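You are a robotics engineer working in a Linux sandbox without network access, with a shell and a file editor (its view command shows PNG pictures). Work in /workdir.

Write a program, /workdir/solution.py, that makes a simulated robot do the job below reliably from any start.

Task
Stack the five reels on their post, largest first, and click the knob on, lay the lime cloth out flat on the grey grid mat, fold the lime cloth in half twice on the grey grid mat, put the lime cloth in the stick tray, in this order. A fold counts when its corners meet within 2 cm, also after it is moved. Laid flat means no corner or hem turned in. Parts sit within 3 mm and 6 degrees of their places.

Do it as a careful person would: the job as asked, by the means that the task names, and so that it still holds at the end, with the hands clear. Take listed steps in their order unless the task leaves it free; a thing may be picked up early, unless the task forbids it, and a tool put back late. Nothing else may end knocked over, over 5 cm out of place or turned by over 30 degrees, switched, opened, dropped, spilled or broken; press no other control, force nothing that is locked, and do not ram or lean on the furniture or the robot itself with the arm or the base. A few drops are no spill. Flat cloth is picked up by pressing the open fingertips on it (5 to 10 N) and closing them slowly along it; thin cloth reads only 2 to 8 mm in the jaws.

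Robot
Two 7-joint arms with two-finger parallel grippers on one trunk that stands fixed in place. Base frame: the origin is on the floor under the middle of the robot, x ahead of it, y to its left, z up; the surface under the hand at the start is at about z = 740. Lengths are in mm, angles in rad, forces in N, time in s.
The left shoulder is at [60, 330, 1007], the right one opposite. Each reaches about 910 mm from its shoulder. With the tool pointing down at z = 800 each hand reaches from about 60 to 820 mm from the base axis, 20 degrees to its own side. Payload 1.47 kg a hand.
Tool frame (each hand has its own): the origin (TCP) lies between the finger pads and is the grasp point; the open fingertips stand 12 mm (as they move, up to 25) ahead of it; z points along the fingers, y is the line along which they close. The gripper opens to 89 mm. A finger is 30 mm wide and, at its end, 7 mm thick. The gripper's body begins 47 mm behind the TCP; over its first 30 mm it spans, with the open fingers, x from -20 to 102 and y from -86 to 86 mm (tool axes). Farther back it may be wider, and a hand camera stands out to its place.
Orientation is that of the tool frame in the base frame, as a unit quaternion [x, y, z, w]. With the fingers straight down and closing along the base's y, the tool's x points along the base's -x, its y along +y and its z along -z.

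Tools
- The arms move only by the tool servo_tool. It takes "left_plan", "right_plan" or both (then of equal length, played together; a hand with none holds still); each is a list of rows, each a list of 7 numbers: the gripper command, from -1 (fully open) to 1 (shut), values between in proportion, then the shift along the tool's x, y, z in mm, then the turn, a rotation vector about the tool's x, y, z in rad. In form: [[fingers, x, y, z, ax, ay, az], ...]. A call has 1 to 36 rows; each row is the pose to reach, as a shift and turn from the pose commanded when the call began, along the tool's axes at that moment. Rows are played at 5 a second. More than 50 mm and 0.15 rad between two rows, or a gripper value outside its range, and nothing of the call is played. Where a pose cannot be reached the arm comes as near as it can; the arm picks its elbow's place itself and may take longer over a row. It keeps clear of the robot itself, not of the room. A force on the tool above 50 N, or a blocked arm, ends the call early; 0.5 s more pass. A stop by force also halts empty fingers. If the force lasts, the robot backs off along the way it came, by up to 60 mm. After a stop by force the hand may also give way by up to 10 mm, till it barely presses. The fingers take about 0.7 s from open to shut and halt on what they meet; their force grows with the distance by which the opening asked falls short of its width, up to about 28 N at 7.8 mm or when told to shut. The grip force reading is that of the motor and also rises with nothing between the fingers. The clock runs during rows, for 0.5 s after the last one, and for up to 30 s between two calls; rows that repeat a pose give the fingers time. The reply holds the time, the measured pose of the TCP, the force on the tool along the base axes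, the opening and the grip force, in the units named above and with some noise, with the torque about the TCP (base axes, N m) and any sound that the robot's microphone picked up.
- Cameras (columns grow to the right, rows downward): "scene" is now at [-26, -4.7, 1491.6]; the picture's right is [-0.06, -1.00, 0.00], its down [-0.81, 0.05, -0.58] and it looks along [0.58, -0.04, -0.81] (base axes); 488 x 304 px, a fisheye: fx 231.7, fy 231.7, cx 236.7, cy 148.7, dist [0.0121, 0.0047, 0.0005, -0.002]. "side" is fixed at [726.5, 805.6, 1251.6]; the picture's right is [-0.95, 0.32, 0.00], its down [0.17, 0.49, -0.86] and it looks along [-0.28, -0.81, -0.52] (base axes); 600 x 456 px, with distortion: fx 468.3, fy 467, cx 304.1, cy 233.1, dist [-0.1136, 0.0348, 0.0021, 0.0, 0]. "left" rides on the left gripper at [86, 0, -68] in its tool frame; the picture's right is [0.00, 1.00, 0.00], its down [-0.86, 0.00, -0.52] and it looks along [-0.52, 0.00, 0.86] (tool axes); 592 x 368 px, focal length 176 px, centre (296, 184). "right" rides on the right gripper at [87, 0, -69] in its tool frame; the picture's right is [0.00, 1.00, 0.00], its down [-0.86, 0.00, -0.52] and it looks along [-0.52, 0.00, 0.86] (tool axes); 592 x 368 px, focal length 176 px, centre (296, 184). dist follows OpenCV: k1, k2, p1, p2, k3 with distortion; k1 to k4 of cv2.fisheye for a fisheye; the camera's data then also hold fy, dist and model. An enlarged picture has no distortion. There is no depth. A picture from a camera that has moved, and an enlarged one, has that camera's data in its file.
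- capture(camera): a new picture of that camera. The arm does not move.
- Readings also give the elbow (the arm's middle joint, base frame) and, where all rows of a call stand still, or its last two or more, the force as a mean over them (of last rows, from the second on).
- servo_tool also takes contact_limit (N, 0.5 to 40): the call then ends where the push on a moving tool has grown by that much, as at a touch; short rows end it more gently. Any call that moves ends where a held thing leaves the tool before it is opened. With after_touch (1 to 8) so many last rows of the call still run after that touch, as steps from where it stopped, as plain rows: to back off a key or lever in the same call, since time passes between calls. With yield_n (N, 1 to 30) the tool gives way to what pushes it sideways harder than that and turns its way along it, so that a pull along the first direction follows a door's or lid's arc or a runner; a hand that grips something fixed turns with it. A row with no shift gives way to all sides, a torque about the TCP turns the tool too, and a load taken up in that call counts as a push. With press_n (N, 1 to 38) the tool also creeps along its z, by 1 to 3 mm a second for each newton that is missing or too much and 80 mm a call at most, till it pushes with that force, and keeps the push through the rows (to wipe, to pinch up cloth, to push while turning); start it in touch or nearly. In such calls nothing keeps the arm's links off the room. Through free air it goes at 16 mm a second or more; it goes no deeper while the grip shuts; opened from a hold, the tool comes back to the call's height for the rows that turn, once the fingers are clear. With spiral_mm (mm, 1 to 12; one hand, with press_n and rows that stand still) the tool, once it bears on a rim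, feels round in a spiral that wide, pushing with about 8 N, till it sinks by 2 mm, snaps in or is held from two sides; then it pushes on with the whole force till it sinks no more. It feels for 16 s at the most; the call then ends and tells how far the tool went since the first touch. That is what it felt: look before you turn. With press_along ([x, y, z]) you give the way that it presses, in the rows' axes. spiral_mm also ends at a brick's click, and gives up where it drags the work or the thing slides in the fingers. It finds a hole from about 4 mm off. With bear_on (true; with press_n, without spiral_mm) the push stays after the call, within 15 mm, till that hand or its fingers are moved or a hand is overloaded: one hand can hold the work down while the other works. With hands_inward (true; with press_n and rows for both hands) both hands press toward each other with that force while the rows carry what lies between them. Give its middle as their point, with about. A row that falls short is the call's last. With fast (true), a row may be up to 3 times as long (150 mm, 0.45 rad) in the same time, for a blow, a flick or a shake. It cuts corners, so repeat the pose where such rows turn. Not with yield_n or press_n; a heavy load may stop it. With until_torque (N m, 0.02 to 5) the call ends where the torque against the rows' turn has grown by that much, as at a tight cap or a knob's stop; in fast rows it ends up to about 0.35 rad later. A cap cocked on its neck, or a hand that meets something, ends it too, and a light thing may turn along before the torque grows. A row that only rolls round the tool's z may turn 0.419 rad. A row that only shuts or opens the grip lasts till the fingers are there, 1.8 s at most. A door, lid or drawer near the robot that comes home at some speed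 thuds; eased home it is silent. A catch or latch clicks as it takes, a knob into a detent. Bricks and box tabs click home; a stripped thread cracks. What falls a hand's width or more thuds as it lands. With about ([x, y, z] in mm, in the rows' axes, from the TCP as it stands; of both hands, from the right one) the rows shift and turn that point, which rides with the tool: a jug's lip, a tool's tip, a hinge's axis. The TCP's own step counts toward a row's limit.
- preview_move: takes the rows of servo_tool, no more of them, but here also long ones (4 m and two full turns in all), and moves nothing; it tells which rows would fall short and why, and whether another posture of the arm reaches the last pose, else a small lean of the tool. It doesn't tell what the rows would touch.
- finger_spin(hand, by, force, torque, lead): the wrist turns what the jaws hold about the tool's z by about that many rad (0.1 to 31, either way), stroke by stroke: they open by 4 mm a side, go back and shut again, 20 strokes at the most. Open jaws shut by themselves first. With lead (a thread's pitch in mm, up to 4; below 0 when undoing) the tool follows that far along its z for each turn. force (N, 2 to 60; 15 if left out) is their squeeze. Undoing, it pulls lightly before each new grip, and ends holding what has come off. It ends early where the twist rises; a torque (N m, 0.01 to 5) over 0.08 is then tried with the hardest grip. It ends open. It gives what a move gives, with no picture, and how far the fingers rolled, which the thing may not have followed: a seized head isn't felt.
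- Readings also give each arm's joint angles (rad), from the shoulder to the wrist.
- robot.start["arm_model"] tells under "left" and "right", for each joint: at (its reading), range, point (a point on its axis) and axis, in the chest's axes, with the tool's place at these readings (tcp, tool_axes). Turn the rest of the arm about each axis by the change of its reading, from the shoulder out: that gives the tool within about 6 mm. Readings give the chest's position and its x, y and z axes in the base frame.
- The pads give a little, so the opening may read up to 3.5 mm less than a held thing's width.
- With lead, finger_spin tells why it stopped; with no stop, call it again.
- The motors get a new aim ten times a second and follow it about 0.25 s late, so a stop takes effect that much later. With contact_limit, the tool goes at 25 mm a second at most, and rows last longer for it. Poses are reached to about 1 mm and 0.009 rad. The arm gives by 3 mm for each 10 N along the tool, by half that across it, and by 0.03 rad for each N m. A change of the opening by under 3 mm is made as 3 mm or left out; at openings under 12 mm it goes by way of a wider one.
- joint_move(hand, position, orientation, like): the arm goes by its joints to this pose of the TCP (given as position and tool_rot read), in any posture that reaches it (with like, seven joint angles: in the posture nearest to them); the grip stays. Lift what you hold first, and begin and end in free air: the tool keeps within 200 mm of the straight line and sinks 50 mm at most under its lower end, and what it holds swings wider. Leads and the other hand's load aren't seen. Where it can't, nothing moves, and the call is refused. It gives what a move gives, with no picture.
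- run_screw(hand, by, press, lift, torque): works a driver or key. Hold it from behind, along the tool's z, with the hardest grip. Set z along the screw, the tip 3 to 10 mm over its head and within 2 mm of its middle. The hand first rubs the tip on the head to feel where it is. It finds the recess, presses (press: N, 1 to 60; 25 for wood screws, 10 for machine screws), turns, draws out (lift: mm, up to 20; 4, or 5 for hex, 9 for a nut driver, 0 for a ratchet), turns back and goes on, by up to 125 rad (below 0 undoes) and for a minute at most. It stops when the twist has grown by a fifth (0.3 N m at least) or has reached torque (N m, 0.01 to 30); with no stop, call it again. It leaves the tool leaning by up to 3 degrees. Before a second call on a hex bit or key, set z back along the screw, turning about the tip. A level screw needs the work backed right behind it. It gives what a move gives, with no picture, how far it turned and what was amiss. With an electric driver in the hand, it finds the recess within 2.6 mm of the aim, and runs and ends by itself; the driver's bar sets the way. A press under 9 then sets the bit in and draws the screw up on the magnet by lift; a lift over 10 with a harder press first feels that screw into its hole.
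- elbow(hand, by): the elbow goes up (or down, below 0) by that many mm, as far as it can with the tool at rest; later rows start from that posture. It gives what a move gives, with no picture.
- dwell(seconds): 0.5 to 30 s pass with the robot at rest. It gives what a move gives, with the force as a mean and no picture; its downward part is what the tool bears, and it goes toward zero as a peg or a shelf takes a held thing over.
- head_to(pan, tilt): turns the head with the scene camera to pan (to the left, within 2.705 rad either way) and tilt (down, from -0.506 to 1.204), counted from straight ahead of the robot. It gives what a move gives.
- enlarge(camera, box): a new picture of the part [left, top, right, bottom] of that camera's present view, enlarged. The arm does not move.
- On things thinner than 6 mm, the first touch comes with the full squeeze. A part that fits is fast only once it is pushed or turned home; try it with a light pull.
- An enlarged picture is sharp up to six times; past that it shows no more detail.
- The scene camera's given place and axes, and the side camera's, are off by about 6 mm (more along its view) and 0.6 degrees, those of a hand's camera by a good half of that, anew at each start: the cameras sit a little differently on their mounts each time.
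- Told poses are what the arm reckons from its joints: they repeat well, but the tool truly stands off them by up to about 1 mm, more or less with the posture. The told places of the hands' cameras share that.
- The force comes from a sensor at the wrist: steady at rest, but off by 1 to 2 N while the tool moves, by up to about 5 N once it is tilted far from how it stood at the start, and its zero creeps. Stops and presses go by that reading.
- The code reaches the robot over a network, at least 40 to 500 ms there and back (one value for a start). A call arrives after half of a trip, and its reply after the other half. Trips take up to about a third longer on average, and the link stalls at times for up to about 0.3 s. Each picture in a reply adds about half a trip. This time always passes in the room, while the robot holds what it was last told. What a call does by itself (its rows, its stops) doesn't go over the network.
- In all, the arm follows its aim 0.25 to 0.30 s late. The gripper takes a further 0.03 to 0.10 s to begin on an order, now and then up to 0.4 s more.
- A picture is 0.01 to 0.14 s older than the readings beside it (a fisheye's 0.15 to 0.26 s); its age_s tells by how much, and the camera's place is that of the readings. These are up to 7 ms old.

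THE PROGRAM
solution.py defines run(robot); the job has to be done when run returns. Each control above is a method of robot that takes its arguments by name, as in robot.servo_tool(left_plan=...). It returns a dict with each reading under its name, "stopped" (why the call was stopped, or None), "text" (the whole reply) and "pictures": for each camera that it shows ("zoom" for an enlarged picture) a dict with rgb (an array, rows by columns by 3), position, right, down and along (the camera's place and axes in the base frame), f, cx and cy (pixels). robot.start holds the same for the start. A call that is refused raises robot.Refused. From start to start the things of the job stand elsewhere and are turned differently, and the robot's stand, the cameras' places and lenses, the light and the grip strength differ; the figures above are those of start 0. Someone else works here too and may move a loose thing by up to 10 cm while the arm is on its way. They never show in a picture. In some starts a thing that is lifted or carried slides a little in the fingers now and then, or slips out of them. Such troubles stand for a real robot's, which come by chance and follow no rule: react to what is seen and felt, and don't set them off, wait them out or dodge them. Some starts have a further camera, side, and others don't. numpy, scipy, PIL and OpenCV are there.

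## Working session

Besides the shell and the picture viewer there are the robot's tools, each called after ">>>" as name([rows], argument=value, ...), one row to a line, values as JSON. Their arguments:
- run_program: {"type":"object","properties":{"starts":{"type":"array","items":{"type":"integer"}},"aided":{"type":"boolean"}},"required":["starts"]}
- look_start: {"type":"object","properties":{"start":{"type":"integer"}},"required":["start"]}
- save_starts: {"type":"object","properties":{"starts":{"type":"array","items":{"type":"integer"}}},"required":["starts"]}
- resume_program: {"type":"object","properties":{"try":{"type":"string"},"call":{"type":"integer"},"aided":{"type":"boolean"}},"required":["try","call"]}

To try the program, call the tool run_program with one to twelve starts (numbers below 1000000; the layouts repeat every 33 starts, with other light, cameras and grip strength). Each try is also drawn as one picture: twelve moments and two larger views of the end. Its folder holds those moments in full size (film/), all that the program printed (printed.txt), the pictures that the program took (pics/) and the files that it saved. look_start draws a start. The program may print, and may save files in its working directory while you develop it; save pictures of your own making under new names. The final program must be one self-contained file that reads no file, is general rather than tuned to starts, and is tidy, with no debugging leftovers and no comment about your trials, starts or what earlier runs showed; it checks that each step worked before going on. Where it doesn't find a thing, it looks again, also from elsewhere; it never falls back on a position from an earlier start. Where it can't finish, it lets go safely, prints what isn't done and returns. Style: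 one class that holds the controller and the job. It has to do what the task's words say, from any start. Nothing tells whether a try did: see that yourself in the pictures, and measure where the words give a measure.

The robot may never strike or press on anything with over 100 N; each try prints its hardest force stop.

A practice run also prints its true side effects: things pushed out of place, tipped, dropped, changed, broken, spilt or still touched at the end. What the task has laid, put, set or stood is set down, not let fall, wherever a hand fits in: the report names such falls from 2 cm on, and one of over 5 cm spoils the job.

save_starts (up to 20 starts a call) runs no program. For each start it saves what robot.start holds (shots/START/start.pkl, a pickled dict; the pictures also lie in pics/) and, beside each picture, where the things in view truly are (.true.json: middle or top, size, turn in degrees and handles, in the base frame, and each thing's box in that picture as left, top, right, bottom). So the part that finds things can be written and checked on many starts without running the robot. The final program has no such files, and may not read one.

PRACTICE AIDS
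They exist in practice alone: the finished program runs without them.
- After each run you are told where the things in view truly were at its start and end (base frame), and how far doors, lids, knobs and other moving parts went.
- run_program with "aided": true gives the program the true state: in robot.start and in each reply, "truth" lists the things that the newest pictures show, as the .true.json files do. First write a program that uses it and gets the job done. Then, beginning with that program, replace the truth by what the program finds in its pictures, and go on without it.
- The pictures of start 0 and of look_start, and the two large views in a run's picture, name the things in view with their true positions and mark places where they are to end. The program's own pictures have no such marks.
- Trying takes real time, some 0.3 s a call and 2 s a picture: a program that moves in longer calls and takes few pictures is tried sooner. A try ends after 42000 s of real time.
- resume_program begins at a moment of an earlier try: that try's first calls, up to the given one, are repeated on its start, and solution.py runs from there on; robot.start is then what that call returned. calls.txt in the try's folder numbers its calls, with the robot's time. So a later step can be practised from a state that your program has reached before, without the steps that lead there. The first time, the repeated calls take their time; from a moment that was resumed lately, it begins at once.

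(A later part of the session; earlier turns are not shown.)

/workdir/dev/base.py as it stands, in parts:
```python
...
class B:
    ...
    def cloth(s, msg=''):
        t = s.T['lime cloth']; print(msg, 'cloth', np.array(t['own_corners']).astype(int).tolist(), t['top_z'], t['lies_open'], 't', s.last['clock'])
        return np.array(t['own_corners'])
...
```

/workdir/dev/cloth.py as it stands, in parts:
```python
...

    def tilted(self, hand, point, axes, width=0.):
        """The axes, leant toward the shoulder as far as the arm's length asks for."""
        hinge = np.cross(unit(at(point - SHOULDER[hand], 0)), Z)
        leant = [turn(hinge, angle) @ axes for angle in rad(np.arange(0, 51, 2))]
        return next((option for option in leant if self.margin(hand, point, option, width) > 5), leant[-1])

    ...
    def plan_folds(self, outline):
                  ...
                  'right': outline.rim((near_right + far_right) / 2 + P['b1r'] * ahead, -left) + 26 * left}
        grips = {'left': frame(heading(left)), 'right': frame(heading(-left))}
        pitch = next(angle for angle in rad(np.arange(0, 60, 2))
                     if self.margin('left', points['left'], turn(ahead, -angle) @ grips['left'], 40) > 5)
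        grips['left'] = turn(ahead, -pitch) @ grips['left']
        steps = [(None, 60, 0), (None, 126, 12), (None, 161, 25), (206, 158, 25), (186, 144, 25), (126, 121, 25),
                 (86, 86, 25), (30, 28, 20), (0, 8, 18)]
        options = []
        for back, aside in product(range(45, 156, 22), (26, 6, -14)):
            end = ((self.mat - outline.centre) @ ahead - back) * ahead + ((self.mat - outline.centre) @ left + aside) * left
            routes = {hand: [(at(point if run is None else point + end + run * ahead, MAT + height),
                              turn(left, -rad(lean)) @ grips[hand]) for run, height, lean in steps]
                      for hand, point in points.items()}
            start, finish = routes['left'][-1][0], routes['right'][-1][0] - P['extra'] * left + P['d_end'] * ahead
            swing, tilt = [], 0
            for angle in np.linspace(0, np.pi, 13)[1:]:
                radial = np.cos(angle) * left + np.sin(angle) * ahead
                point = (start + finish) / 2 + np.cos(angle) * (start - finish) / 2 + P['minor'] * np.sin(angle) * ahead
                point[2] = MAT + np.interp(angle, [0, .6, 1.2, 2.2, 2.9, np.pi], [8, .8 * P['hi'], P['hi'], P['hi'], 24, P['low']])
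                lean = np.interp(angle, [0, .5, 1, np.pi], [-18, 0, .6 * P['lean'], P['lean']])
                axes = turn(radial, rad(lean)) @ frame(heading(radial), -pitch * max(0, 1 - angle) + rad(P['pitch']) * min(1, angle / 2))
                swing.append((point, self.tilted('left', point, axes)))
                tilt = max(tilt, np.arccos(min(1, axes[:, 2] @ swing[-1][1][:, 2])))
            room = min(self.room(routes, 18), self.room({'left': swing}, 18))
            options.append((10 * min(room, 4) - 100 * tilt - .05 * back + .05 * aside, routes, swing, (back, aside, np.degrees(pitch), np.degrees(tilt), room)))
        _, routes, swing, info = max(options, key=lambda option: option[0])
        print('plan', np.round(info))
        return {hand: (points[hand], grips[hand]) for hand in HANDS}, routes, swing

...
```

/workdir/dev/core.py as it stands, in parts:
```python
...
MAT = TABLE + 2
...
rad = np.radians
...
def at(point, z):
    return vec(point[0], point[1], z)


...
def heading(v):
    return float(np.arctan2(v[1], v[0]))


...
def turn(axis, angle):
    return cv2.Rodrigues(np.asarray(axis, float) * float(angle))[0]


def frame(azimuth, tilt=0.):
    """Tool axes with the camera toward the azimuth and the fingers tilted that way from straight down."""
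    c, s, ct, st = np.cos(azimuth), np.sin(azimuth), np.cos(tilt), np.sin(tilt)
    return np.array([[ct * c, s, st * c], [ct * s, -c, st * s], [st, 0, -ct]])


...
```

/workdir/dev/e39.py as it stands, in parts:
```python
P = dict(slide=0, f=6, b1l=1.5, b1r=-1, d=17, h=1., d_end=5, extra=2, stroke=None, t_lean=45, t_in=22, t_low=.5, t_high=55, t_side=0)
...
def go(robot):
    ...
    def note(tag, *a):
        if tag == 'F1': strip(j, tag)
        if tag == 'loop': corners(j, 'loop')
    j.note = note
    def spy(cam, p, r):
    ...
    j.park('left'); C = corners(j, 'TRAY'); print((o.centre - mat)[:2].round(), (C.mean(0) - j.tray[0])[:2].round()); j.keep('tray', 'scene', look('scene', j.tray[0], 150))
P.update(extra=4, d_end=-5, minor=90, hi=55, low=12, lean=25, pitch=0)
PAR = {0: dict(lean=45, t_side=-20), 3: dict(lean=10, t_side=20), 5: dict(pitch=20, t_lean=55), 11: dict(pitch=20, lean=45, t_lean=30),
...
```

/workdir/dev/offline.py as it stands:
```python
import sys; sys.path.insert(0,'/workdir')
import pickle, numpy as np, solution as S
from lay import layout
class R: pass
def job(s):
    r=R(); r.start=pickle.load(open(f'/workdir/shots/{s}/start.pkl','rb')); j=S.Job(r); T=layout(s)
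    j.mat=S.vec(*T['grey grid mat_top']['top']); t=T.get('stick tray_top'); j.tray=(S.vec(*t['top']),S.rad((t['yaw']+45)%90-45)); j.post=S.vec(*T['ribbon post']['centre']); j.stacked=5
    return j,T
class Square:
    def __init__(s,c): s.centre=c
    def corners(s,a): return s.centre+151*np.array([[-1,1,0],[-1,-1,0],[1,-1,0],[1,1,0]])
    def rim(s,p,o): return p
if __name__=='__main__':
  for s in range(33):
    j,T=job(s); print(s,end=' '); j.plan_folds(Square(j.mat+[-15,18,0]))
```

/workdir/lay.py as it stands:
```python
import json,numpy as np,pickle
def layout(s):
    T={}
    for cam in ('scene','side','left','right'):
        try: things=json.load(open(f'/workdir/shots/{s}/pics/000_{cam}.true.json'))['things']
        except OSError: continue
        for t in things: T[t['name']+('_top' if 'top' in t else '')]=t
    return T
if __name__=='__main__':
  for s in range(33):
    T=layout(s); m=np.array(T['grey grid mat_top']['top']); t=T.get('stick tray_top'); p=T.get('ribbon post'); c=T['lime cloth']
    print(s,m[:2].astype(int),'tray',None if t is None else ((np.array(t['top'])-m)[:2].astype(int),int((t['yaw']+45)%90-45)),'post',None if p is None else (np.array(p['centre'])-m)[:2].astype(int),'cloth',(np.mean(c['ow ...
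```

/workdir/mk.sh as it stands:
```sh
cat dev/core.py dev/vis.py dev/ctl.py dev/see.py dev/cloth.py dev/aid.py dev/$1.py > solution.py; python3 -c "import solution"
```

```bash
cd /workdir && python - <<'E'
s=open('dev/cloth.py').read()
s=s.replace("def tilted(self, hand, point, axes, width=0.):","def tilted(self, hand, point, axes, width=0., least=0.):").replace("rad(np.arange(0, 51, 2))]\n        return next((option","rad(np.arange(least, 51, 2))]\n        return next((option")
a=s.index("        for back, aside in product("); b=s.index("        _, routes, swing, info")
s=s[:a]+'''        for back, aside, last_lean in product(range(45, 156, 22), (26, 6, -14), (25, 5)):
            end = ((self.mat - outline.centre) @ ahead - back) * ahead + ((self.mat - outline.centre) @ left + aside) * left
            routes = {hand: [(at(point if run is None else point + end + run * ahead, MAT + height),
                              turn(left, -rad(lean)) @ grips[hand]) for run, height, lean in steps]
                      for hand, point in points.items()}
            start, finish = routes['left'][-1][0], routes['right'][-1][0] - P['extra'] * left + P['d_end'] * ahead
            swing, tilt = [], 0
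            for angle in np.linspace(0, np.pi, 13)[1:]:
                radial = np.cos(angle) * left + np.sin(angle) * ahead
                point = (start + finish) / 2 + np.cos(angle) * (start - finish) / 2 + P['minor'] * np.sin(angle) * ahead
                point[2] = MAT + np.interp(angle, [0, .6, 1.2, 2.2, 2.9, np.pi], [8, .8 * P['hi'], P['hi'], P['hi'], 30, P['low']])
                lean = np.interp(angle, [0, .5, 1, np.pi], [-18, 0, 15, last_lean])
                axes = turn(radial, rad(lean)) @ frame(heading(radial), -pitch * max(0, 1 - angle))
                swing.append((point, self.tilted('left', point, axes, least=np.interp(angle, [.8, 2], [0, P['tilt']]))))
                tilt = max(tilt, np.arccos(min(1, axes[:, 2] @ swing[-1][1][:, 2])))
            room = min(self.room(routes, 18), self.room({'left': swing}, 18))
            options.append((10 * min(room, 4) - 100 * tilt - .05 * back + .05 * aside + .5 * last_lean, routes, swing,
                            (back, aside, last_lean, np.degrees(pitch), np.degrees(tilt), room)))
'''+s[b:]
open('dev/cloth.py','w').write(s)
e=open('dev/e39.py').read()
e=e.replace("        if tag == 'loop': corners(j, 'loop')\n","")
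e=e[:e.index("P.update(extra=4")]+'''P.update(extra=2, d_end=-7, minor=105, hi=55, low=19, tilt=25)
PAR = {}
'''
open('dev/e40.py','w').write(e)
E
sh mk.sh e40; python dev/offline.py | tr -s ' ' | paste - - - -
```

```text
0 plan [45. 26. 25. 0. 24. 7.]	1 plan [89. 26. 25. 0. 24. 9.]	2 plan [133. 26. 25. 0. 24. 5.]	3 plan [45. 26. 25. 0. 24. 7.]
4 plan [89. 26. 25. 0. 24. 9.]	5 plan [45. 26. 25. 0. 24. 7.]	6 plan [ 45. -14. 25. 0. 24. 6.]	7 plan [45. 26. 25. 0. 24. 7.]
8 plan [45. 26. 25. 0. 24. 7.]	9 plan [89. 26. 25. 0. 24. 6.]	10 plan [45. 26. 25. 0. 24. 7.]	11 plan [45. 6. 25. 0. 24. 6.]
12 plan [45. 26. 25. 0. 24. 7.]	13 plan [133. 26. 25. 0. 24. 8.]	14 plan [89. 6. 25. 0. 24. 7.]	15 plan [155. -14. 25. 0. 27. 5.]
16 plan [89. 26. 25. 0. 24. 6.]	17 plan [155. 26. 25. 8. 28. 6.]	18 plan [133. 26. 5. 18. 39. -6.]	19 plan [133. 26. 25. 0. 24. 5.]
20 plan [45. 26. 25. 0. 24. 6.]	21 plan [45. 26. 25. 0. 24. 7.]	22 plan [155. 26. 5. 18. 35. 5.]	23 plan [89. 26. 25. 0. 24. 9.]
24 plan [45. 26. 25. 0. 24. 7.]	25 plan [89. 26. 25. 0. 24. 6.]	26 plan [133. 26. 25. 0. 24. 5.]	27 plan [111. 26. 25. 0. 27. 4.]
28 plan [155. 26. 25. 2. 29. 4.]	29 plan [133. 26. 25. 0. 24. 5.]	30 plan [89. 26. 25. 0. 24. 9.]	31 plan [155. 26. 25. 8. 28. 6.]
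32 plan [155. 26. 25. 2. 29. 4.]			
```

>>> run_program(starts=[18,15,20,28,0,13,11], aided=true)

```text
start 18: the program ran to its end; ended at 162 s after 80 calls; force stops 0; side effects: none; picture: runs/056_start18/film.png
truly, at the start (base frame, mm): ribbon post middle [446.0, -254.0, 794.0], turned -83.0 degrees; purple satin reel middle [573.0, -582.0, 748.0], turned -124.0 degrees; orange satin reel middle [359.0, -8.0, 748.0], turned 4.0 degrees; red satin reel middle [705.0, -574.0, 748.0], turned -8.0 degrees; teal satin reel middle [565.0, 114.0, 748.0], turned 121.0 degrees; pink satin reel middle [472.0, -477.0, 748.0], turned -93.0 degrees; post knob middle [585.0, -464.0, 750.0], turned -1.0 degrees; lime cloth middle [689.0, -234.0, 742.0], its own corners [[512.0, -100.0, 743.0], [555.0, -399.0, 743.0], [856.0, -362.0, 743.0], [813.0, -63.0, 745.0]], 100% lying open; grey grid mat top [685.0, -255.0, 742.0], turned 90.0 degrees; stick tray top [735.0, 70.0, 744.0], turned -90.0 degrees; stick tray middle [735.0, 70.0, 752.0], turned -90.0 degrees
truly, at the end (base frame, mm): ribbon post middle [446.0, -254.0, 794.0], turned -83.0 degrees; purple satin reel middle [573.0, -582.0, 748.0], turned -124.0 degrees; orange satin reel middle [359.0, -8.0, 748.0], turned 4.0 degrees; red satin reel middle [705.0, -574.0, 748.0], turned -8.0 degrees; teal satin reel middle [565.0, 114.0, 748.0], turned 121.0 degrees; pink satin reel middle [472.0, -477.0, 748.0], turned -93.0 degrees; post knob middle [585.0, -464.0, 750.0], turned -1.0 degrees; lime cloth middle [722.0, 64.0, 747.0], its own corners [[788.0, -24.0, 747.0], [784.0, -12.0, 745.0], [783.0, -14.0, 745.0], [771.0, -27.0, 745.0]], 26% lying open; grey grid mat top [685.0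, -255.0, 742.0], turned 90.0 degrees; stick tray top [735.0, 70.0, 744.0], turned -90.0 degrees; brown shipping carton back bottom flap middle [458.0, 620.0, 752.0], turned to 0.0 degrees (shut 90.0, open 0.0); brown shipping carton right bottom flap middle [462.0, 585.0, 745.0], turned to -0.0 degrees (shut 90.0, open 0.0); brown shipping carton front bottom flap middle [458.0, 790.0, 742.0], turned to 0.0 degrees (shut 90.0, open 0.0)
truly, parts that move: brown shipping carton back bottom flap turns from 90 (shut) to 0 (open) degrees: 0 at the start, 0 to 0 on the way, 0 at the end; brown shipping carton right bottom flap turns from 90 (shut) to 0 (open) degrees: -0 at the start, -0 to -0 on the way, -0 at the end; brown shipping carton front bottom flap turns from 90 (shut) to 0 (open) degrees: 0 at the start, 0 to 0 on the way, 0 at the end; brown shipping carton left bottom flap turns from 90 (shut) to 0 (open) degrees: 0 at the start, 0 to 0 on the way, 0 at the end; brown shipping carton right top flap turns from 90 (shut) to 0 (open) degrees: -0 at the start, -0 to -0 on the way, -0 at the end
None
plan [111.  26.   5.  18.  46.  -1.]
F1 far-near L -3 R -2 lat -8 -5 at [ 16. 185.] jaws 17.9
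F2 long 5 30 31 hemward -2 -13 -12 GAP 33 jaws 18.3 88.9
TRAY long 2 15 12 hemward -1 -13 4 GAP 20 jaws 21.4 88.9
[-59. -63.] [ 46. -89.]

start 15: the program ran to its end; ended at 158 s after 80 calls; force stops 0; side effects: none; picture: runs/056_start15/film.png
truly, at the start (base frame, mm): ribbon post middle [496.0, 49.0, 794.0], turned -133.0 degrees; purple satin reel middle [361.0, -335.0, 748.0], turned -99.0 degrees; orange satin reel middle [366.0, 72.0, 748.0], turned -93.0 degrees; red satin reel middle [579.0, -579.0, 748.0], turned -5.0 degrees; teal satin reel middle [358.0, -22.0, 748.0], turned 149.0 degrees; pink satin reel middle [446.0, -433.0, 748.0], turned 108.0 degrees; post knob middle [632.0, -435.0, 750.0], turned 136.0 degrees; lime cloth middle [601.0, -227.0, 742.0], its own corners [[391.0, -159.0, 741.0], [529.0, -428.0, 741.0], [801.0, -294.0, 743.0], [663.0, -26.0, 745.0]], 100% lying open; grey grid mat top [635.0, -205.0, 742.0], turned 90.0 degrees; stick tray top [732.0, 137.0, 744.0], turned -91.0 degrees; stick tray middle [732.0, 137.0, 752.0], turned -91.0 degrees; red tape gun middle [466.0, 444.0, 769.0], turned 10.0 degrees; shipping label middle [702.0, 425.0, 815.0], turned -90.0 degrees
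truly, at the end (base frame, mm): ribbon post middle [496.0, 49.0, 794.0], turned -133.0 degrees; purple satin reel middle [361.0, -335.0, 748.0], turned -99.0 degrees; orange satin reel middle [366.0, 72.0, 748.0], turned -93.0 degrees; red satin reel middle [579.0, -579.0, 748.0], turned -5.0 degrees; teal satin reel middle [358.0, -22.0, 748.0], turned 149.0 degrees; pink satin reel middle [446.0, -433.0, 748.0], turned 108.0 degrees; post knob middle [632.0, -435.0, 750.0], turned 136.0 degrees; lime cloth middle [725.0, 133.0, 748.0], its own corners [[793.0, 49.0, 748.0], [796.0, 64.0, 745.0], [796.0, 61.0, 746.0], [779.0, 50.0, 745.0]], 27% lying open; grey grid mat top [635.0, -205.0, 742.0], turned 90.0 degrees; stick tray top [732.0, 137.0, 744.0], turned -91.0 degrees; brown shipping carton back bottom flap middle [408.0, 670.0, 752.0], turned to 0.0 degrees (shut 90.0, open 0.0); brown shipping carton right bottom flap middle [412.0, 635.0, 745.0], turned to -0.0 degrees (shut 90.0, open 0.0); brown shipping carton back wall middle [502.0, 670.0, 752.0], turned to 178.0 degrees (shut 90.0, open 0.0); brown shipping carton front bottom flap middle [408.0, 840.0, 742.0], turned to 0.0 degrees (shut 90.0, open 0.0)
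truly, parts that move: brown shipping carton back bottom flap turns from 90 (shut) to 0 (open) degrees: 0 at the start, 0 to 0 on the way, 0 at the end; brown shipping carton right bottom flap turns from 90 (shut) to 0 (open) degrees: -0 at the start, -0 to -0 on the way, -0 at the end; brown shipping carton back wall turns from 90 (shut) to 0 (open) degrees: 178 at the start, 178 to 178 on the way, 178 at the end; brown shipping carton front bottom flap turns from 90 (shut) to 0 (open) degrees: 0 at the start, 0 to 0 on the way, 0 at the end; brown shipping carton left bottom flap turns from 90 (shut) to 0 (open) degrees: 0 at the start, 0 to 0 on the way, 0 at the end; brown shipping carton right top flap turns from 90 (shut) to 0 (open) degrees: -0 at the start, -0 to -0 on the way, -0 at the end
None
plan [155. -14.  25.   0.  27.   6.]
F1 far-near L -5 R 1 lat -4 -4 at [-30. 144.] jaws 18.1
F2 long 4 26 28 hemward 0 -20 -10 GAP 33 jaws 18.1 88.8
TRAY long 3 14 15 hemward 0 -17 -3 GAP 22 jaws 21.6 88.8
[-101. -102.] [ 59. -81.]

start 20: the program ran to its end; ended at 162 s after 80 calls; force stops 0; side effects: none; picture: runs/056_start20/film.png
truly, at the start (base frame, mm): ribbon post middle [435.0, 60.0, 796.0], turned -76.0 degrees; purple satin reel middle [653.0, -374.0, 748.0], turned -37.0 degrees; orange satin reel middle [523.0, 171.0, 748.0], turned -86.0 degrees; red satin reel middle [356.0, -84.0, 748.0], turned -81.0 degrees; teal satin reel middle [445.0, 289.0, 748.0], turned -83.0 degrees; pink satin reel middle [861.0, -256.0, 748.0], turned -114.0 degrees; post knob middle [352.0, -408.0, 750.0], turned -128.0 degrees; lime cloth middle [658.0, -146.0, 742.0], its own corners [[457.0, -54.0, 743.0], [563.0, -337.0, 741.0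], [849.0, -236.0, 741.0], [743.0, 47.0, 745.0]], 100% lying open; grey grid mat top [635.0, -105.0, 742.0], turned 90.0 degrees; stick tray top [701.0, 238.0, 744.0], turned -98.0 degrees
truly, at the end (base frame, mm): ribbon post middle [435.0, 60.0, 796.0], turned -76.0 degrees; purple satin reel middle [653.0, -374.0, 748.0], turned -37.0 degrees; orange satin reel middle [523.0, 171.0, 748.0], turned -86.0 degrees; red satin reel middle [356.0, -84.0, 748.0], turned -81.0 degrees; teal satin reel middle [445.0, 289.0, 748.0], turned -83.0 degrees; pink satin reel middle [861.0, -256.0, 748.0], turned -114.0 degrees; post knob middle [352.0, -408.0, 750.0], turned -128.0 degrees; lime cloth middle [695.0, 238.0, 748.0], its own corners [[751.0, 150.0, 750.0], [760.0, 160.0, 745.0], [759.0, 155.0, 746.0], [742.0, 157.0, 747.0]], 27% lying open; grey grid mat top [635.0, -105.0, 742.0], turned 90.0 degrees; stick tray top [701.0, 238.0, 744.0], turned -98.0 degrees; brown shipping carton right bottom flap middle [412.0, 735.0, 745.0], turned to -0.0 degrees (shut 90.0, open 0.0); brown shipping carton back bottom flap middle [408.0, 770.0, 752.0], turned to 0.0 degrees (shut 90.0, open 0.0); red tape gun middle [466.0, 544.0, 769.0], turned 10.0 degrees
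truly, parts that move: brown shipping carton right bottom flap turns from 90 (shut) to 0 (open) degrees: -0 at the start, -0 to -0 on the way, -0 at the end; brown shipping carton back bottom flap turns from 90 (shut) to 0 (open) degrees: 0 at the start, 0 to 0 on the way, 0 at the end; brown shipping carton back wall turns from 90 (shut) to 0 (open) degrees: 178 at the start, 178 to 178 on the way, 178 at the end; brown shipping carton right top flap turns from 90 (shut) to 0 (open) degrees: -0 at the start, -0 to -0 on the way, -0 at the end
None
plan [45. 26. 25.  0. 24.  5.]
F1 far-near L -0 R 1 lat -4 -5 at [ 80. 179.] jaws 17.9
F2 long 7 16 22 hemward 0 -15 -7 GAP 23 jaws 17.9 88.9
TRAY long 5 3 10 hemward -1 -18 -9 GAP 18 jaws 21.4 88.9
[  8. -59.] [ 52. -82.]

start 28: the program ran to its end; ended at 178 s after 80 calls; force stops 0; side effects: none; picture: runs/056_start28/film.png
truly, at the start (base frame, mm): ribbon post middle [381.0, -201.0, 794.0], turned -102.0 degrees; purple satin reel middle [841.0, -571.0, 748.0], turned 166.0 degrees; orange satin reel middle [320.0, -40.0, 748.0], turned -173.0 degrees; red satin reel middle [899.0, -433.0, 748.0], turned -151.0 degrees; teal satin reel middle [495.0, 13.0, 748.0], turned -178.0 degrees; pink satin reel middle [768.0, -547.0, 748.0], turned 93.0 degrees; post knob middle [696.0, -520.0, 750.0], turned 30.0 degrees; lime cloth middle [671.0, -199.0, 742.0], its own corners [[488.0, -74.0, 743.0], [545.0, -371.0, 743.0], [844.0, -319.0, 741.0], [786.0, -23.0, 743.0]], 100% lying open; grey grid mat top [635.0, -255.0, 742.0], turned 90.0 degrees; stick tray top [665.0, 82.0, 744.0], turned -85.0 degrees; stick tray middle [665.0, 82.0, 752.0], turned -85.0 degrees; red tape gun middle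 [466.0, 394.0, 769.0], turned 10.0 degrees
truly, at the end (base frame, mm): ribbon post middle [381.0, -201.0, 794.0], turned -102.0 degrees; purple satin reel middle [841.0, -571.0, 748.0], turned 166.0 degrees; orange satin reel middle [320.0, -40.0, 748.0], turned -173.0 degrees; red satin reel middle [899.0, -433.0, 748.0], turned -151.0 degrees; teal satin reel middle [495.0, 13.0, 748.0], turned -178.0 degrees; pink satin reel middle [768.0, -547.0, 748.0], turned 93.0 degrees; post knob middle [696.0, -520.0, 750.0], turned 30.0 degrees; lime cloth middle [660.0, 76.0, 748.0], its own corners [[742.0, 3.0, 747.0], [736.0, 13.0, 745.0], [736.0, 11.0, 745.0], [728.0, 3.0, 746.0]], 27% lying open; grey grid mat top [635.0, -255.0, 742.0], turned 90.0 degrees; stick tray top [665.0, 82.0, 744.0], turned -85.0 degrees; brown shipping carton back bottom flap middle [408.0, 620.0, 752.0], turned to 0.0 degrees (shut 90.0, open 0.0); brown shipping carton right bottom flap middle [412.0, 585.0, 745.0], turned to -0.0 degrees (shut 90.0, open 0.0); brown shipping carton front bottom flap middle [408.0, 790.0, 742.0], turned to 0.0 degrees (shut 90.0, open 0.0); brown shipping carton left bottom flap middle [412.0, 825.0, 749.0], turned to 0.0 degrees (shut 90.0, open 0.0); brown shipping carton back wall middle [502.0, 620.0, 752.0], turned to 178.0 degrees (shut 90.0, open 0.0)
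truly, parts that move: brown shipping carton back bottom flap turns from 90 (shut) to 0 (open) degrees: 0 at the start, 0 to 0 on the way, 0 at the end; brown shipping carton right bottom flap turns from 90 (shut) to 0 (open) degrees: -0 at the start, -0 to -0 on the way, -0 at the end; brown shipping carton front bottom flap turns from 90 (shut) to 0 (open) degrees: 0 at the start, 0 to 0 on the way, 0 at the end; brown shipping carton left bottom flap turns from 90 (shut) to 0 (open) degrees: 0 at the start, 0 to 0 on the way, 0 at the end; brown shipping carton back wall turns from 90 (shut) to 0 (open) degrees: 178 at the start, 178 to 178 on the way, 178 at the end; brown shipping carton right top flap turns from 90 (shut) to 0 (open) degrees: -0 at the start, -0 to -0 on the way, -0 at the end; brown shipping carton back top flap turns from 90 (shut) to 0 (open) degrees: 0 at the start, 0 to 0 on the way, 0 at the end
None
plan [155.  26.  25.   2.  29.   2.]
F1 far-near L -4 R -0 lat -6 -3 at [-30. 184.] jaws 17.9
F2 long 4 20 24 hemward 0 -13 -4 GAP 24 jaws 17.9 88.9
TRAY long 2 10 10 hemward 0 -8 6 GAP 14 jaws 21.6 88.9
[-104.  -61.] [ 70. -74.]

start 0: the program ran to its end; ended at 182 s after 80 calls; force stops 0; side effects: none; picture: runs/056_start0/film.png
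truly, at the start (base frame, mm): ribbon post middle [324.0, 98.0, 794.0], turned 93.0 degrees; purple satin reel middle [602.0, -403.0, 748.0], turned -164.0 degrees; orange satin reel middle [531.0, 229.0, 748.0], turned 4.0 degrees; red satin reel middle [585.0, -292.0, 748.0], turned 173.0 degrees; teal satin reel middle [460.0, 216.0, 748.0], turned -11.0 degrees; pink satin reel middle [362.0, -7.0, 748.0], turned -25.0 degrees; post knob middle [659.0, -323.0, 750.0], turned 85.0 degrees; lime cloth middle [669.0, -48.0, 742.0], its own corners [[505.0, 102.0, 743.0], [520.0, -200.0, 743.0], [823.0, -191.0, 743.0], [808.0, 111.0, 745.0]], 100% lying open; grey grid mat top [635.0, -55.0, 742.0], turned 90.0 degrees; stick tray top [735.0, 290.0, 744.0], turned -85.0 degrees; stick tray middle [735.0, 290.0, 752.0], turned -85.0 degrees
truly, at the end (base frame, mm): ribbon post middle [324.0, 98.0, 794.0], turned 93.0 degrees; purple satin reel middle [602.0, -403.0, 748.0], turned -164.0 degrees; orange satin reel middle [531.0, 229.0, 748.0], turned 4.0 degrees; red satin reel middle [585.0, -292.0, 748.0], turned 173.0 degrees; teal satin reel middle [460.0, 216.0, 748.0], turned -11.0 degrees; pink satin reel middle [362.0, -7.0, 748.0], turned -25.0 degrees; post knob middle [659.0, -323.0, 750.0], turned 85.0 degrees; lime cloth middle [731.0, 287.0, 748.0], its own corners [[809.0, 216.0, 747.0], [813.0, 228.0, 745.0], [814.0, 225.0, 746.0], [797.0, 219.0, 746.0]], 27% lying open; grey grid mat top [635.0, -55.0, 742.0], turned 90.0 degrees; stick tray top [735.0, 290.0, 744.0], turned -85.0 degrees; brown shipping carton right bottom flap middle [412.0, 785.0, 745.0], turned to -0.0 degrees (shut 90.0, open 0.0); red tape gun middle [466.0, 594.0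, 769.0], turned 10.0 degrees; brown shipping carton back bottom flap middle [408.0, 820.0, 752.0], turned to 0.0 degrees (shut 90.0, open 0.0)
truly, parts that move: brown shipping carton right bottom flap turns from 90 (shut) to 0 (open) degrees: -0 at the start, -0 to -0 on the way, -0 at the end; brown shipping carton back bottom flap turns from 90 (shut) to 0 (open) degrees: 0 at the start, 0 to 0 on the way, 0 at the end; brown shipping carton right top flap turns from 90 (shut) to 0 (open) degrees: -0 at the start, -0 to -0 on the way, -0 at the end
None
plan [45. 26. 25.  0. 24. 10.]
F1 far-near L -3 R 2 lat -5 -3 at [ 80. 180.] jaws 17.8
F2 long 5 16 20 hemward 1 -14 -5 GAP 21 jaws 17.8 88.9
TRAY long 3 9 12 hemward 1 -16 -4 GAP 18 jaws 22.4 88.9
[ 11. -57.] [ 73. -68.]

start 13: the program ran to its end; ended at 192 s after 81 calls; force stops 0; side effects: none; picture: runs/056_start13/film.png
truly, at the start (base frame, mm): ribbon post middle [399.0, -134.0, 794.0], turned -28.0 degrees; purple satin reel middle [419.0, -249.0, 748.0], turned -174.0 degrees; orange satin reel middle [417.0, 132.0, 748.0], turned -85.0 degrees; red satin reel middle [515.0, -453.0, 748.0], turned 55.0 degrees; teal satin reel middle [464.0, 47.0, 748.0], turned -145.0 degrees; pink satin reel middle [789.0, -433.0, 748.0], turned -119.0 degrees; post knob middle [406.0, -320.0, 750.0], turned -99.0 degrees; lime cloth middle [667.0, -174.0, 742.0], its own corners [[491.0, -39.0, 743.0], [532.0, -339.0, 743.0], [833.0, -303.0, 743.0], [792.0, -4.0, 745.0]], 100% lying open; grey grid mat top [685.0, -155.0, 742.0], turned 90.0 degrees; stick tray top [713.0, 173.0, 744.0], turned -92.0 degrees; stick tray middle [713.0, 173.0, 752.0], turned -92.0 degrees
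truly, at the end (base frame, mm): ribbon post middle [399.0, -134.0, 794.0], turned -28.0 degrees; purple satin reel middle [419.0, -249.0, 748.0], turned -174.0 degrees; orange satin reel middle [417.0, 132.0, 748.0], turned -85.0 degrees; red satin reel middle [515.0, -453.0, 748.0], turned 55.0 degrees; teal satin reel middle [464.0, 47.0, 748.0], turned -145.0 degrees; pink satin reel middle [789.0, -433.0, 748.0], turned -119.0 degrees; post knob middle [406.0, -320.0, 750.0], turned -99.0 degrees; lime cloth middle [701.0, 173.0, 748.0], its own corners [[758.0, 79.0, 745.0], [763.0, 97.0, 745.0], [763.0, 94.0, 746.0], [743.0, 83.0, 745.0]], 26% lying open; grey grid mat top [685.0, -155.0, 742.0], turned 90.0 degrees; stick tray top [713.0, 173.0, 744.0], turned -92.0 degrees; brown shipping carton back bottom flap middle [458.0, 720.0, 752.0], turned to 0.0 degrees (shut 90.0, open 0.0); brown shipping carton right bottom flap middle [462.0, 685.0, 745.0], turned to -0.0 degrees (shut 90.0, open 0.0)
truly, parts that move: brown shipping carton back bottom flap turns from 90 (shut) to 0 (open) degrees: 0 at the start, 0 to 0 on the way, 0 at the end; brown shipping carton right bottom flap turns from 90 (shut) to 0 (open) degrees: -0 at the start, -0 to -0 on the way, -0 at the end; brown shipping carton right top flap turns from 90 (shut) to 0 (open) degrees: -0 at the start, -0 to -0 on the way, -0 at the end
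None
plan [133.  26.  25.   0.  24.   9.]
F1 far-near L -6 R 1 lat -5 -4 at [ -9. 186.] jaws 18.0
F2 long 5 22 29 hemward 0 -18 -10 GAP 31 jaws 18.0 88.7
TRAY long 3 14 18 hemward 0 -20 -5 GAP 24 jaws 22.1 88.7
[-79. -62.] [ 44. -85.]

start 11: the program ran to its end; ended at 155 s after 80 calls; force stops 0; side effects: none; picture: runs/056_start11/film.png
truly, at the start (base frame, mm): ribbon post middle [400.0, -76.0, 794.0], turned -130.0 degrees; purple satin reel middle [562.0, -356.0, 748.0], turned -89.0 degrees; orange satin reel middle [384.0, 322.0, 748.0], turned -166.0 degrees; red satin reel middle [415.0, -263.0, 748.0], turned 116.0 degrees; teal satin reel middle [472.0, 186.0, 748.0], turned -130.0 degrees; pink satin reel middle [523.0, -429.0, 748.0], turned 137.0 degrees; post knob middle [574.0, -419.0, 750.0], turned -97.0 degrees; lime cloth middle [633.0, -75.0, 742.0], its own corners [[457.0, 61.0, 743.0], [497.0, -239.0, 743.0], [799.0, -205.0, 743.0], [759.0, 94.0, 745.0]], 100% lying open; grey grid mat top [635.0, -55.0, 742.0], turned 90.0 degrees; stick tray top [666.0, 280.0, 744.0], turned -87.0 degrees; stick tray middle [666.0, 280.0, 752.0], turned -87.0 degrees
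truly, at the end (base frame, mm): ribbon post middle [400.0, -76.0, 794.0], turned -130.0 degrees; purple satin reel middle [562.0, -356.0, 748.0], turned -89.0 degrees; orange satin reel middle [384.0, 322.0, 748.0], turned -166.0 degrees; red satin reel middle [415.0, -263.0, 748.0], turned 116.0 degrees; teal satin reel middle [472.0, 186.0, 748.0], turned -130.0 degrees; pink satin reel middle [523.0, -429.0, 748.0], turned 137.0 degrees; post knob middle [574.0, -419.0, 750.0], turned -97.0 degrees; lime cloth middle [663.0, 275.0, 748.0], its own corners [[741.0, 200.0, 748.0], [738.0, 210.0, 745.0], [739.0, 208.0, 746.0], [727.0, 199.0, 746.0]], 26% lying open; grey grid mat top [635.0, -55.0, 742.0], turned 90.0 degrees; stick tray top [666.0, 280.0, 744.0], turned -87.0 degrees; brown shipping carton right bottom flap middle [412.0, 785.0, 745.0], turned to -0.0 degrees (shut 90.0, open 0.0); red tape gun middle [466.0, 594.0, 769.0], turned 10.0 degrees; brown shipping carton back bottom flap middle [408.0, 820.0, 752.0], turned to 0.0 degrees (shut 90.0, open 0.0)
truly, parts that move: brown shipping carton right bottom flap turns from 90 (shut) to 0 (open) degrees: -0 at the start, -0 to -0 on the way, -0 at the end; brown shipping carton back bottom flap turns from 90 (shut) to 0 (open) degrees: 0 at the start, 0 to 0 on the way, 0 at the end; brown shipping carton right top flap turns from 90 (shut) to 0 (open) degrees: -0 at the start, -0 to -0 on the way, -0 at the end
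None
plan [45.  6. 25.  0. 24.  6.]
F1 far-near L -4 R 1 lat -4 -2 at [ 81. 162.] jaws 17.9
F2 long 4 15 19 hemward 1 -14 -6 GAP 21 jaws 17.9 88.9
TRAY long 2 11 10 hemward 1 -11 3 GAP 16 jaws 21.7 88.9
[  9. -74.] [ 70. -76.]
```

```bash
cd /workdir && ls && ls dev && wc -l dev/{core,vis,ctl,see,cloth,aid,e40,e21}.py && cat dev/core.py
```

```text
dev
devonly.py
lay.py
mk.sh
mont.py
pics
runs
shots
solution.py
start0
summ.py
aid.py
base.py
cloth.py
cloth_v1.py
cloth_v2.py
cloth_v3.py
cloth_v4.py
cloth_v5.py
core.py
ctl.py
e1.py
e10.py
e11.py
e12.py
e13.py
e14.py
e15.py
e16.py
e17.py
e18.py
e19.py
e2.py
e20.py
e21.py
e22.py
e23.py
e24.py
e25.py
e26.py
e27.py
e28.py
e29.py
e3.py
e30.py
e31.py
e32.py
e33.py
e34.py
e35.py
e36.py
e37.py
e38.py
e39.py
e4.py
e40.py
e5.py
e6.py
e7.py
e8.py
e9.py
flat.py
offline.py
rect.py
see.py
t.py
vis.py
  126 dev/core.py
   77 dev/vis.py
  209 dev/ctl.py
   56 dev/see.py
  155 dev/cloth.py
   49 dev/aid.py
   30 dev/e40.py
   85 dev/e21.py
  787 total
"""Stack the reels, click the knob on, fold the lime cloth twice and put it in the tray."""
from itertools import combinations, product

import cv2
import numpy as np
from scipy import ndimage
from scipy.optimize import least_squares
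from scipy.spatial.transform import Rotation

HANDS = ('left', 'right')
SHOULDER = {'left': np.array([60., 330., 1007.]), 'right': np.array([60., -330., 1007.])}
X, Y, Z = np.eye(3)
TABLE = 740.
MAT = TABLE + 2
MAT_SIDE, TRAY_SIDE, CLOTH_SIDE = 372., 230., 302.
REEL_HEIGHT, KNOB_HEIGHT, KNOB_RADIUS = 16., 20., 12.
BASE_RADIUS, BASE_TOP, ROD_TOP = 40., TABLE + 16, TABLE + 108
TRAVEL = ROD_TOP + 70
OPEN, DRAG_WIDTH = 89., 20.
WRIST, ARM_REACH = 247., 638.
rad = np.radians


class Failed(Exception):
    """A step could not be done."""


def vec(*values):
    return np.array(values, float)


def at(point, z):
    return vec(point[0], point[1], z)


def norm(v):
    return float(np.linalg.norm(v))


def unit(v):
    return v / np.linalg.norm(v)


def heading(v):
    return float(np.arctan2(v[1], v[0]))


def along(angle):
    return vec(np.cos(angle), np.sin(angle), 0)


def wrap(angle):
    return (angle + np.pi) % (2 * np.pi) - np.pi


def turn(axis, angle):
    return cv2.Rodrigues(np.asarray(axis, float) * float(angle))[0]


def frame(azimuth, tilt=0.):
    """Tool axes with the camera toward the azimuth and the fingers tilted that way from straight down."""
    c, s, ct, st = np.cos(azimuth), np.sin(azimuth), np.cos(tilt), np.sin(tilt)
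    return np.array([[ct * c, s, st * c], [ct * s, -c, st * s], [st, 0, -ct]])


def finger_length(width):
    """How far the fingertips stand ahead of the TCP at this opening."""
    return float(np.sqrt(55 ** 2 - (width / 2 - 9.035) ** 2) - 30.04)


def stretch(hand, tcp, axes):
    """Distance that the arm has to span for this pose."""
    wrist = tcp - WRIST * axes[:, 2] - SHOULDER[hand]
    ahead = wrist @ axes[:, 2]
    return float(np.hypot(ahead, norm(wrist - ahead * axes[:, 2]) - 76))


def hand_spheres(width):
    """The gripper, its camera and the wrist as spheres (x, y, z, radius) in the tool frame."""
    tip, half = finger_length(width), width / 2
    spheres = [(86, 0, -68, 20), (65, 0, -100, 10), (-35, 0, -100, 22)]
    spheres += [(0, 0, z, 50) for z in (-125, -165, -205, -245)]
    for side in (-1, 1):
        spheres += [(x, side * (half + 4), tip - 4, 5) for x in (-11, 0, 11)]
        spheres += [(x, side * (half + 7), tip - back, 8) for x in (-8, 8) for back in (16, 30, 44)]
        spheres += [(0, side * (half + 24), -45, 18), (0, side * 12, -70, 22), (0, side * 32, -85, 26)]
    return np.array(spheres, float)


def forward_kinematics(model, joints):
    """Tool pose, joint axes and points on them, in the chest's frame."""
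    rotation, shift, axes, points = np.eye(3), np.zeros(3), [], []
    for axis, point, change in zip(np.array(model['axis']), np.array(model['point']), joints - model['at']):
        axes.append(rotation @ axis)
        points.append(rotation @ point + shift)
        step = turn(unit(axis), change)
        shift = rotation @ (point - step @ point) + shift
        rotation = rotation @ step
    return rotation @ model['tcp'] + shift, rotation @ np.array(model['tool_axes']).T, np.array(axes), np.array(points)


def project(picture, points):
    """Pixel columns and rows of base-frame points."""
    local = (np.asarray(points, float) - picture['position']) @ picture['axes']
    x, y, z = local[..., 0], local[..., 1], local[..., 2]
    if picture.get('model') == 'fisheye':
        radius = np.hypot(x, y) + 1e-9
        angle = np.arctan2(radius, z)
        scale = angle * np.polyval([*picture['dist'][::-1], 1], angle ** 2) / radius
    else:
        scale = 1 / np.maximum(z, 1e-3)
    return picture['cx'] + picture['f'] * x * scale, picture['cy'] + picture['f'] * y * scale


def onto_plane(origin, points, z):
    """Where the rays from the origin through the points meet the height z."""
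    rays = np.asarray(points, float) - origin
    return origin + rays * ((z - origin[2]) / rays[..., 2])[..., None]


def sample(picture, points):
    """Colours at a two-dimensional array of base-frame points; NaN outside the picture."""
    u, v = project(picture, points)
    return cv2.remap(picture['rgb'].astype(np.float32), u.astype(np.float32), v.astype(np.float32),
                     cv2.INTER_LINEAR, borderValue=(np.nan,) * 3)
```

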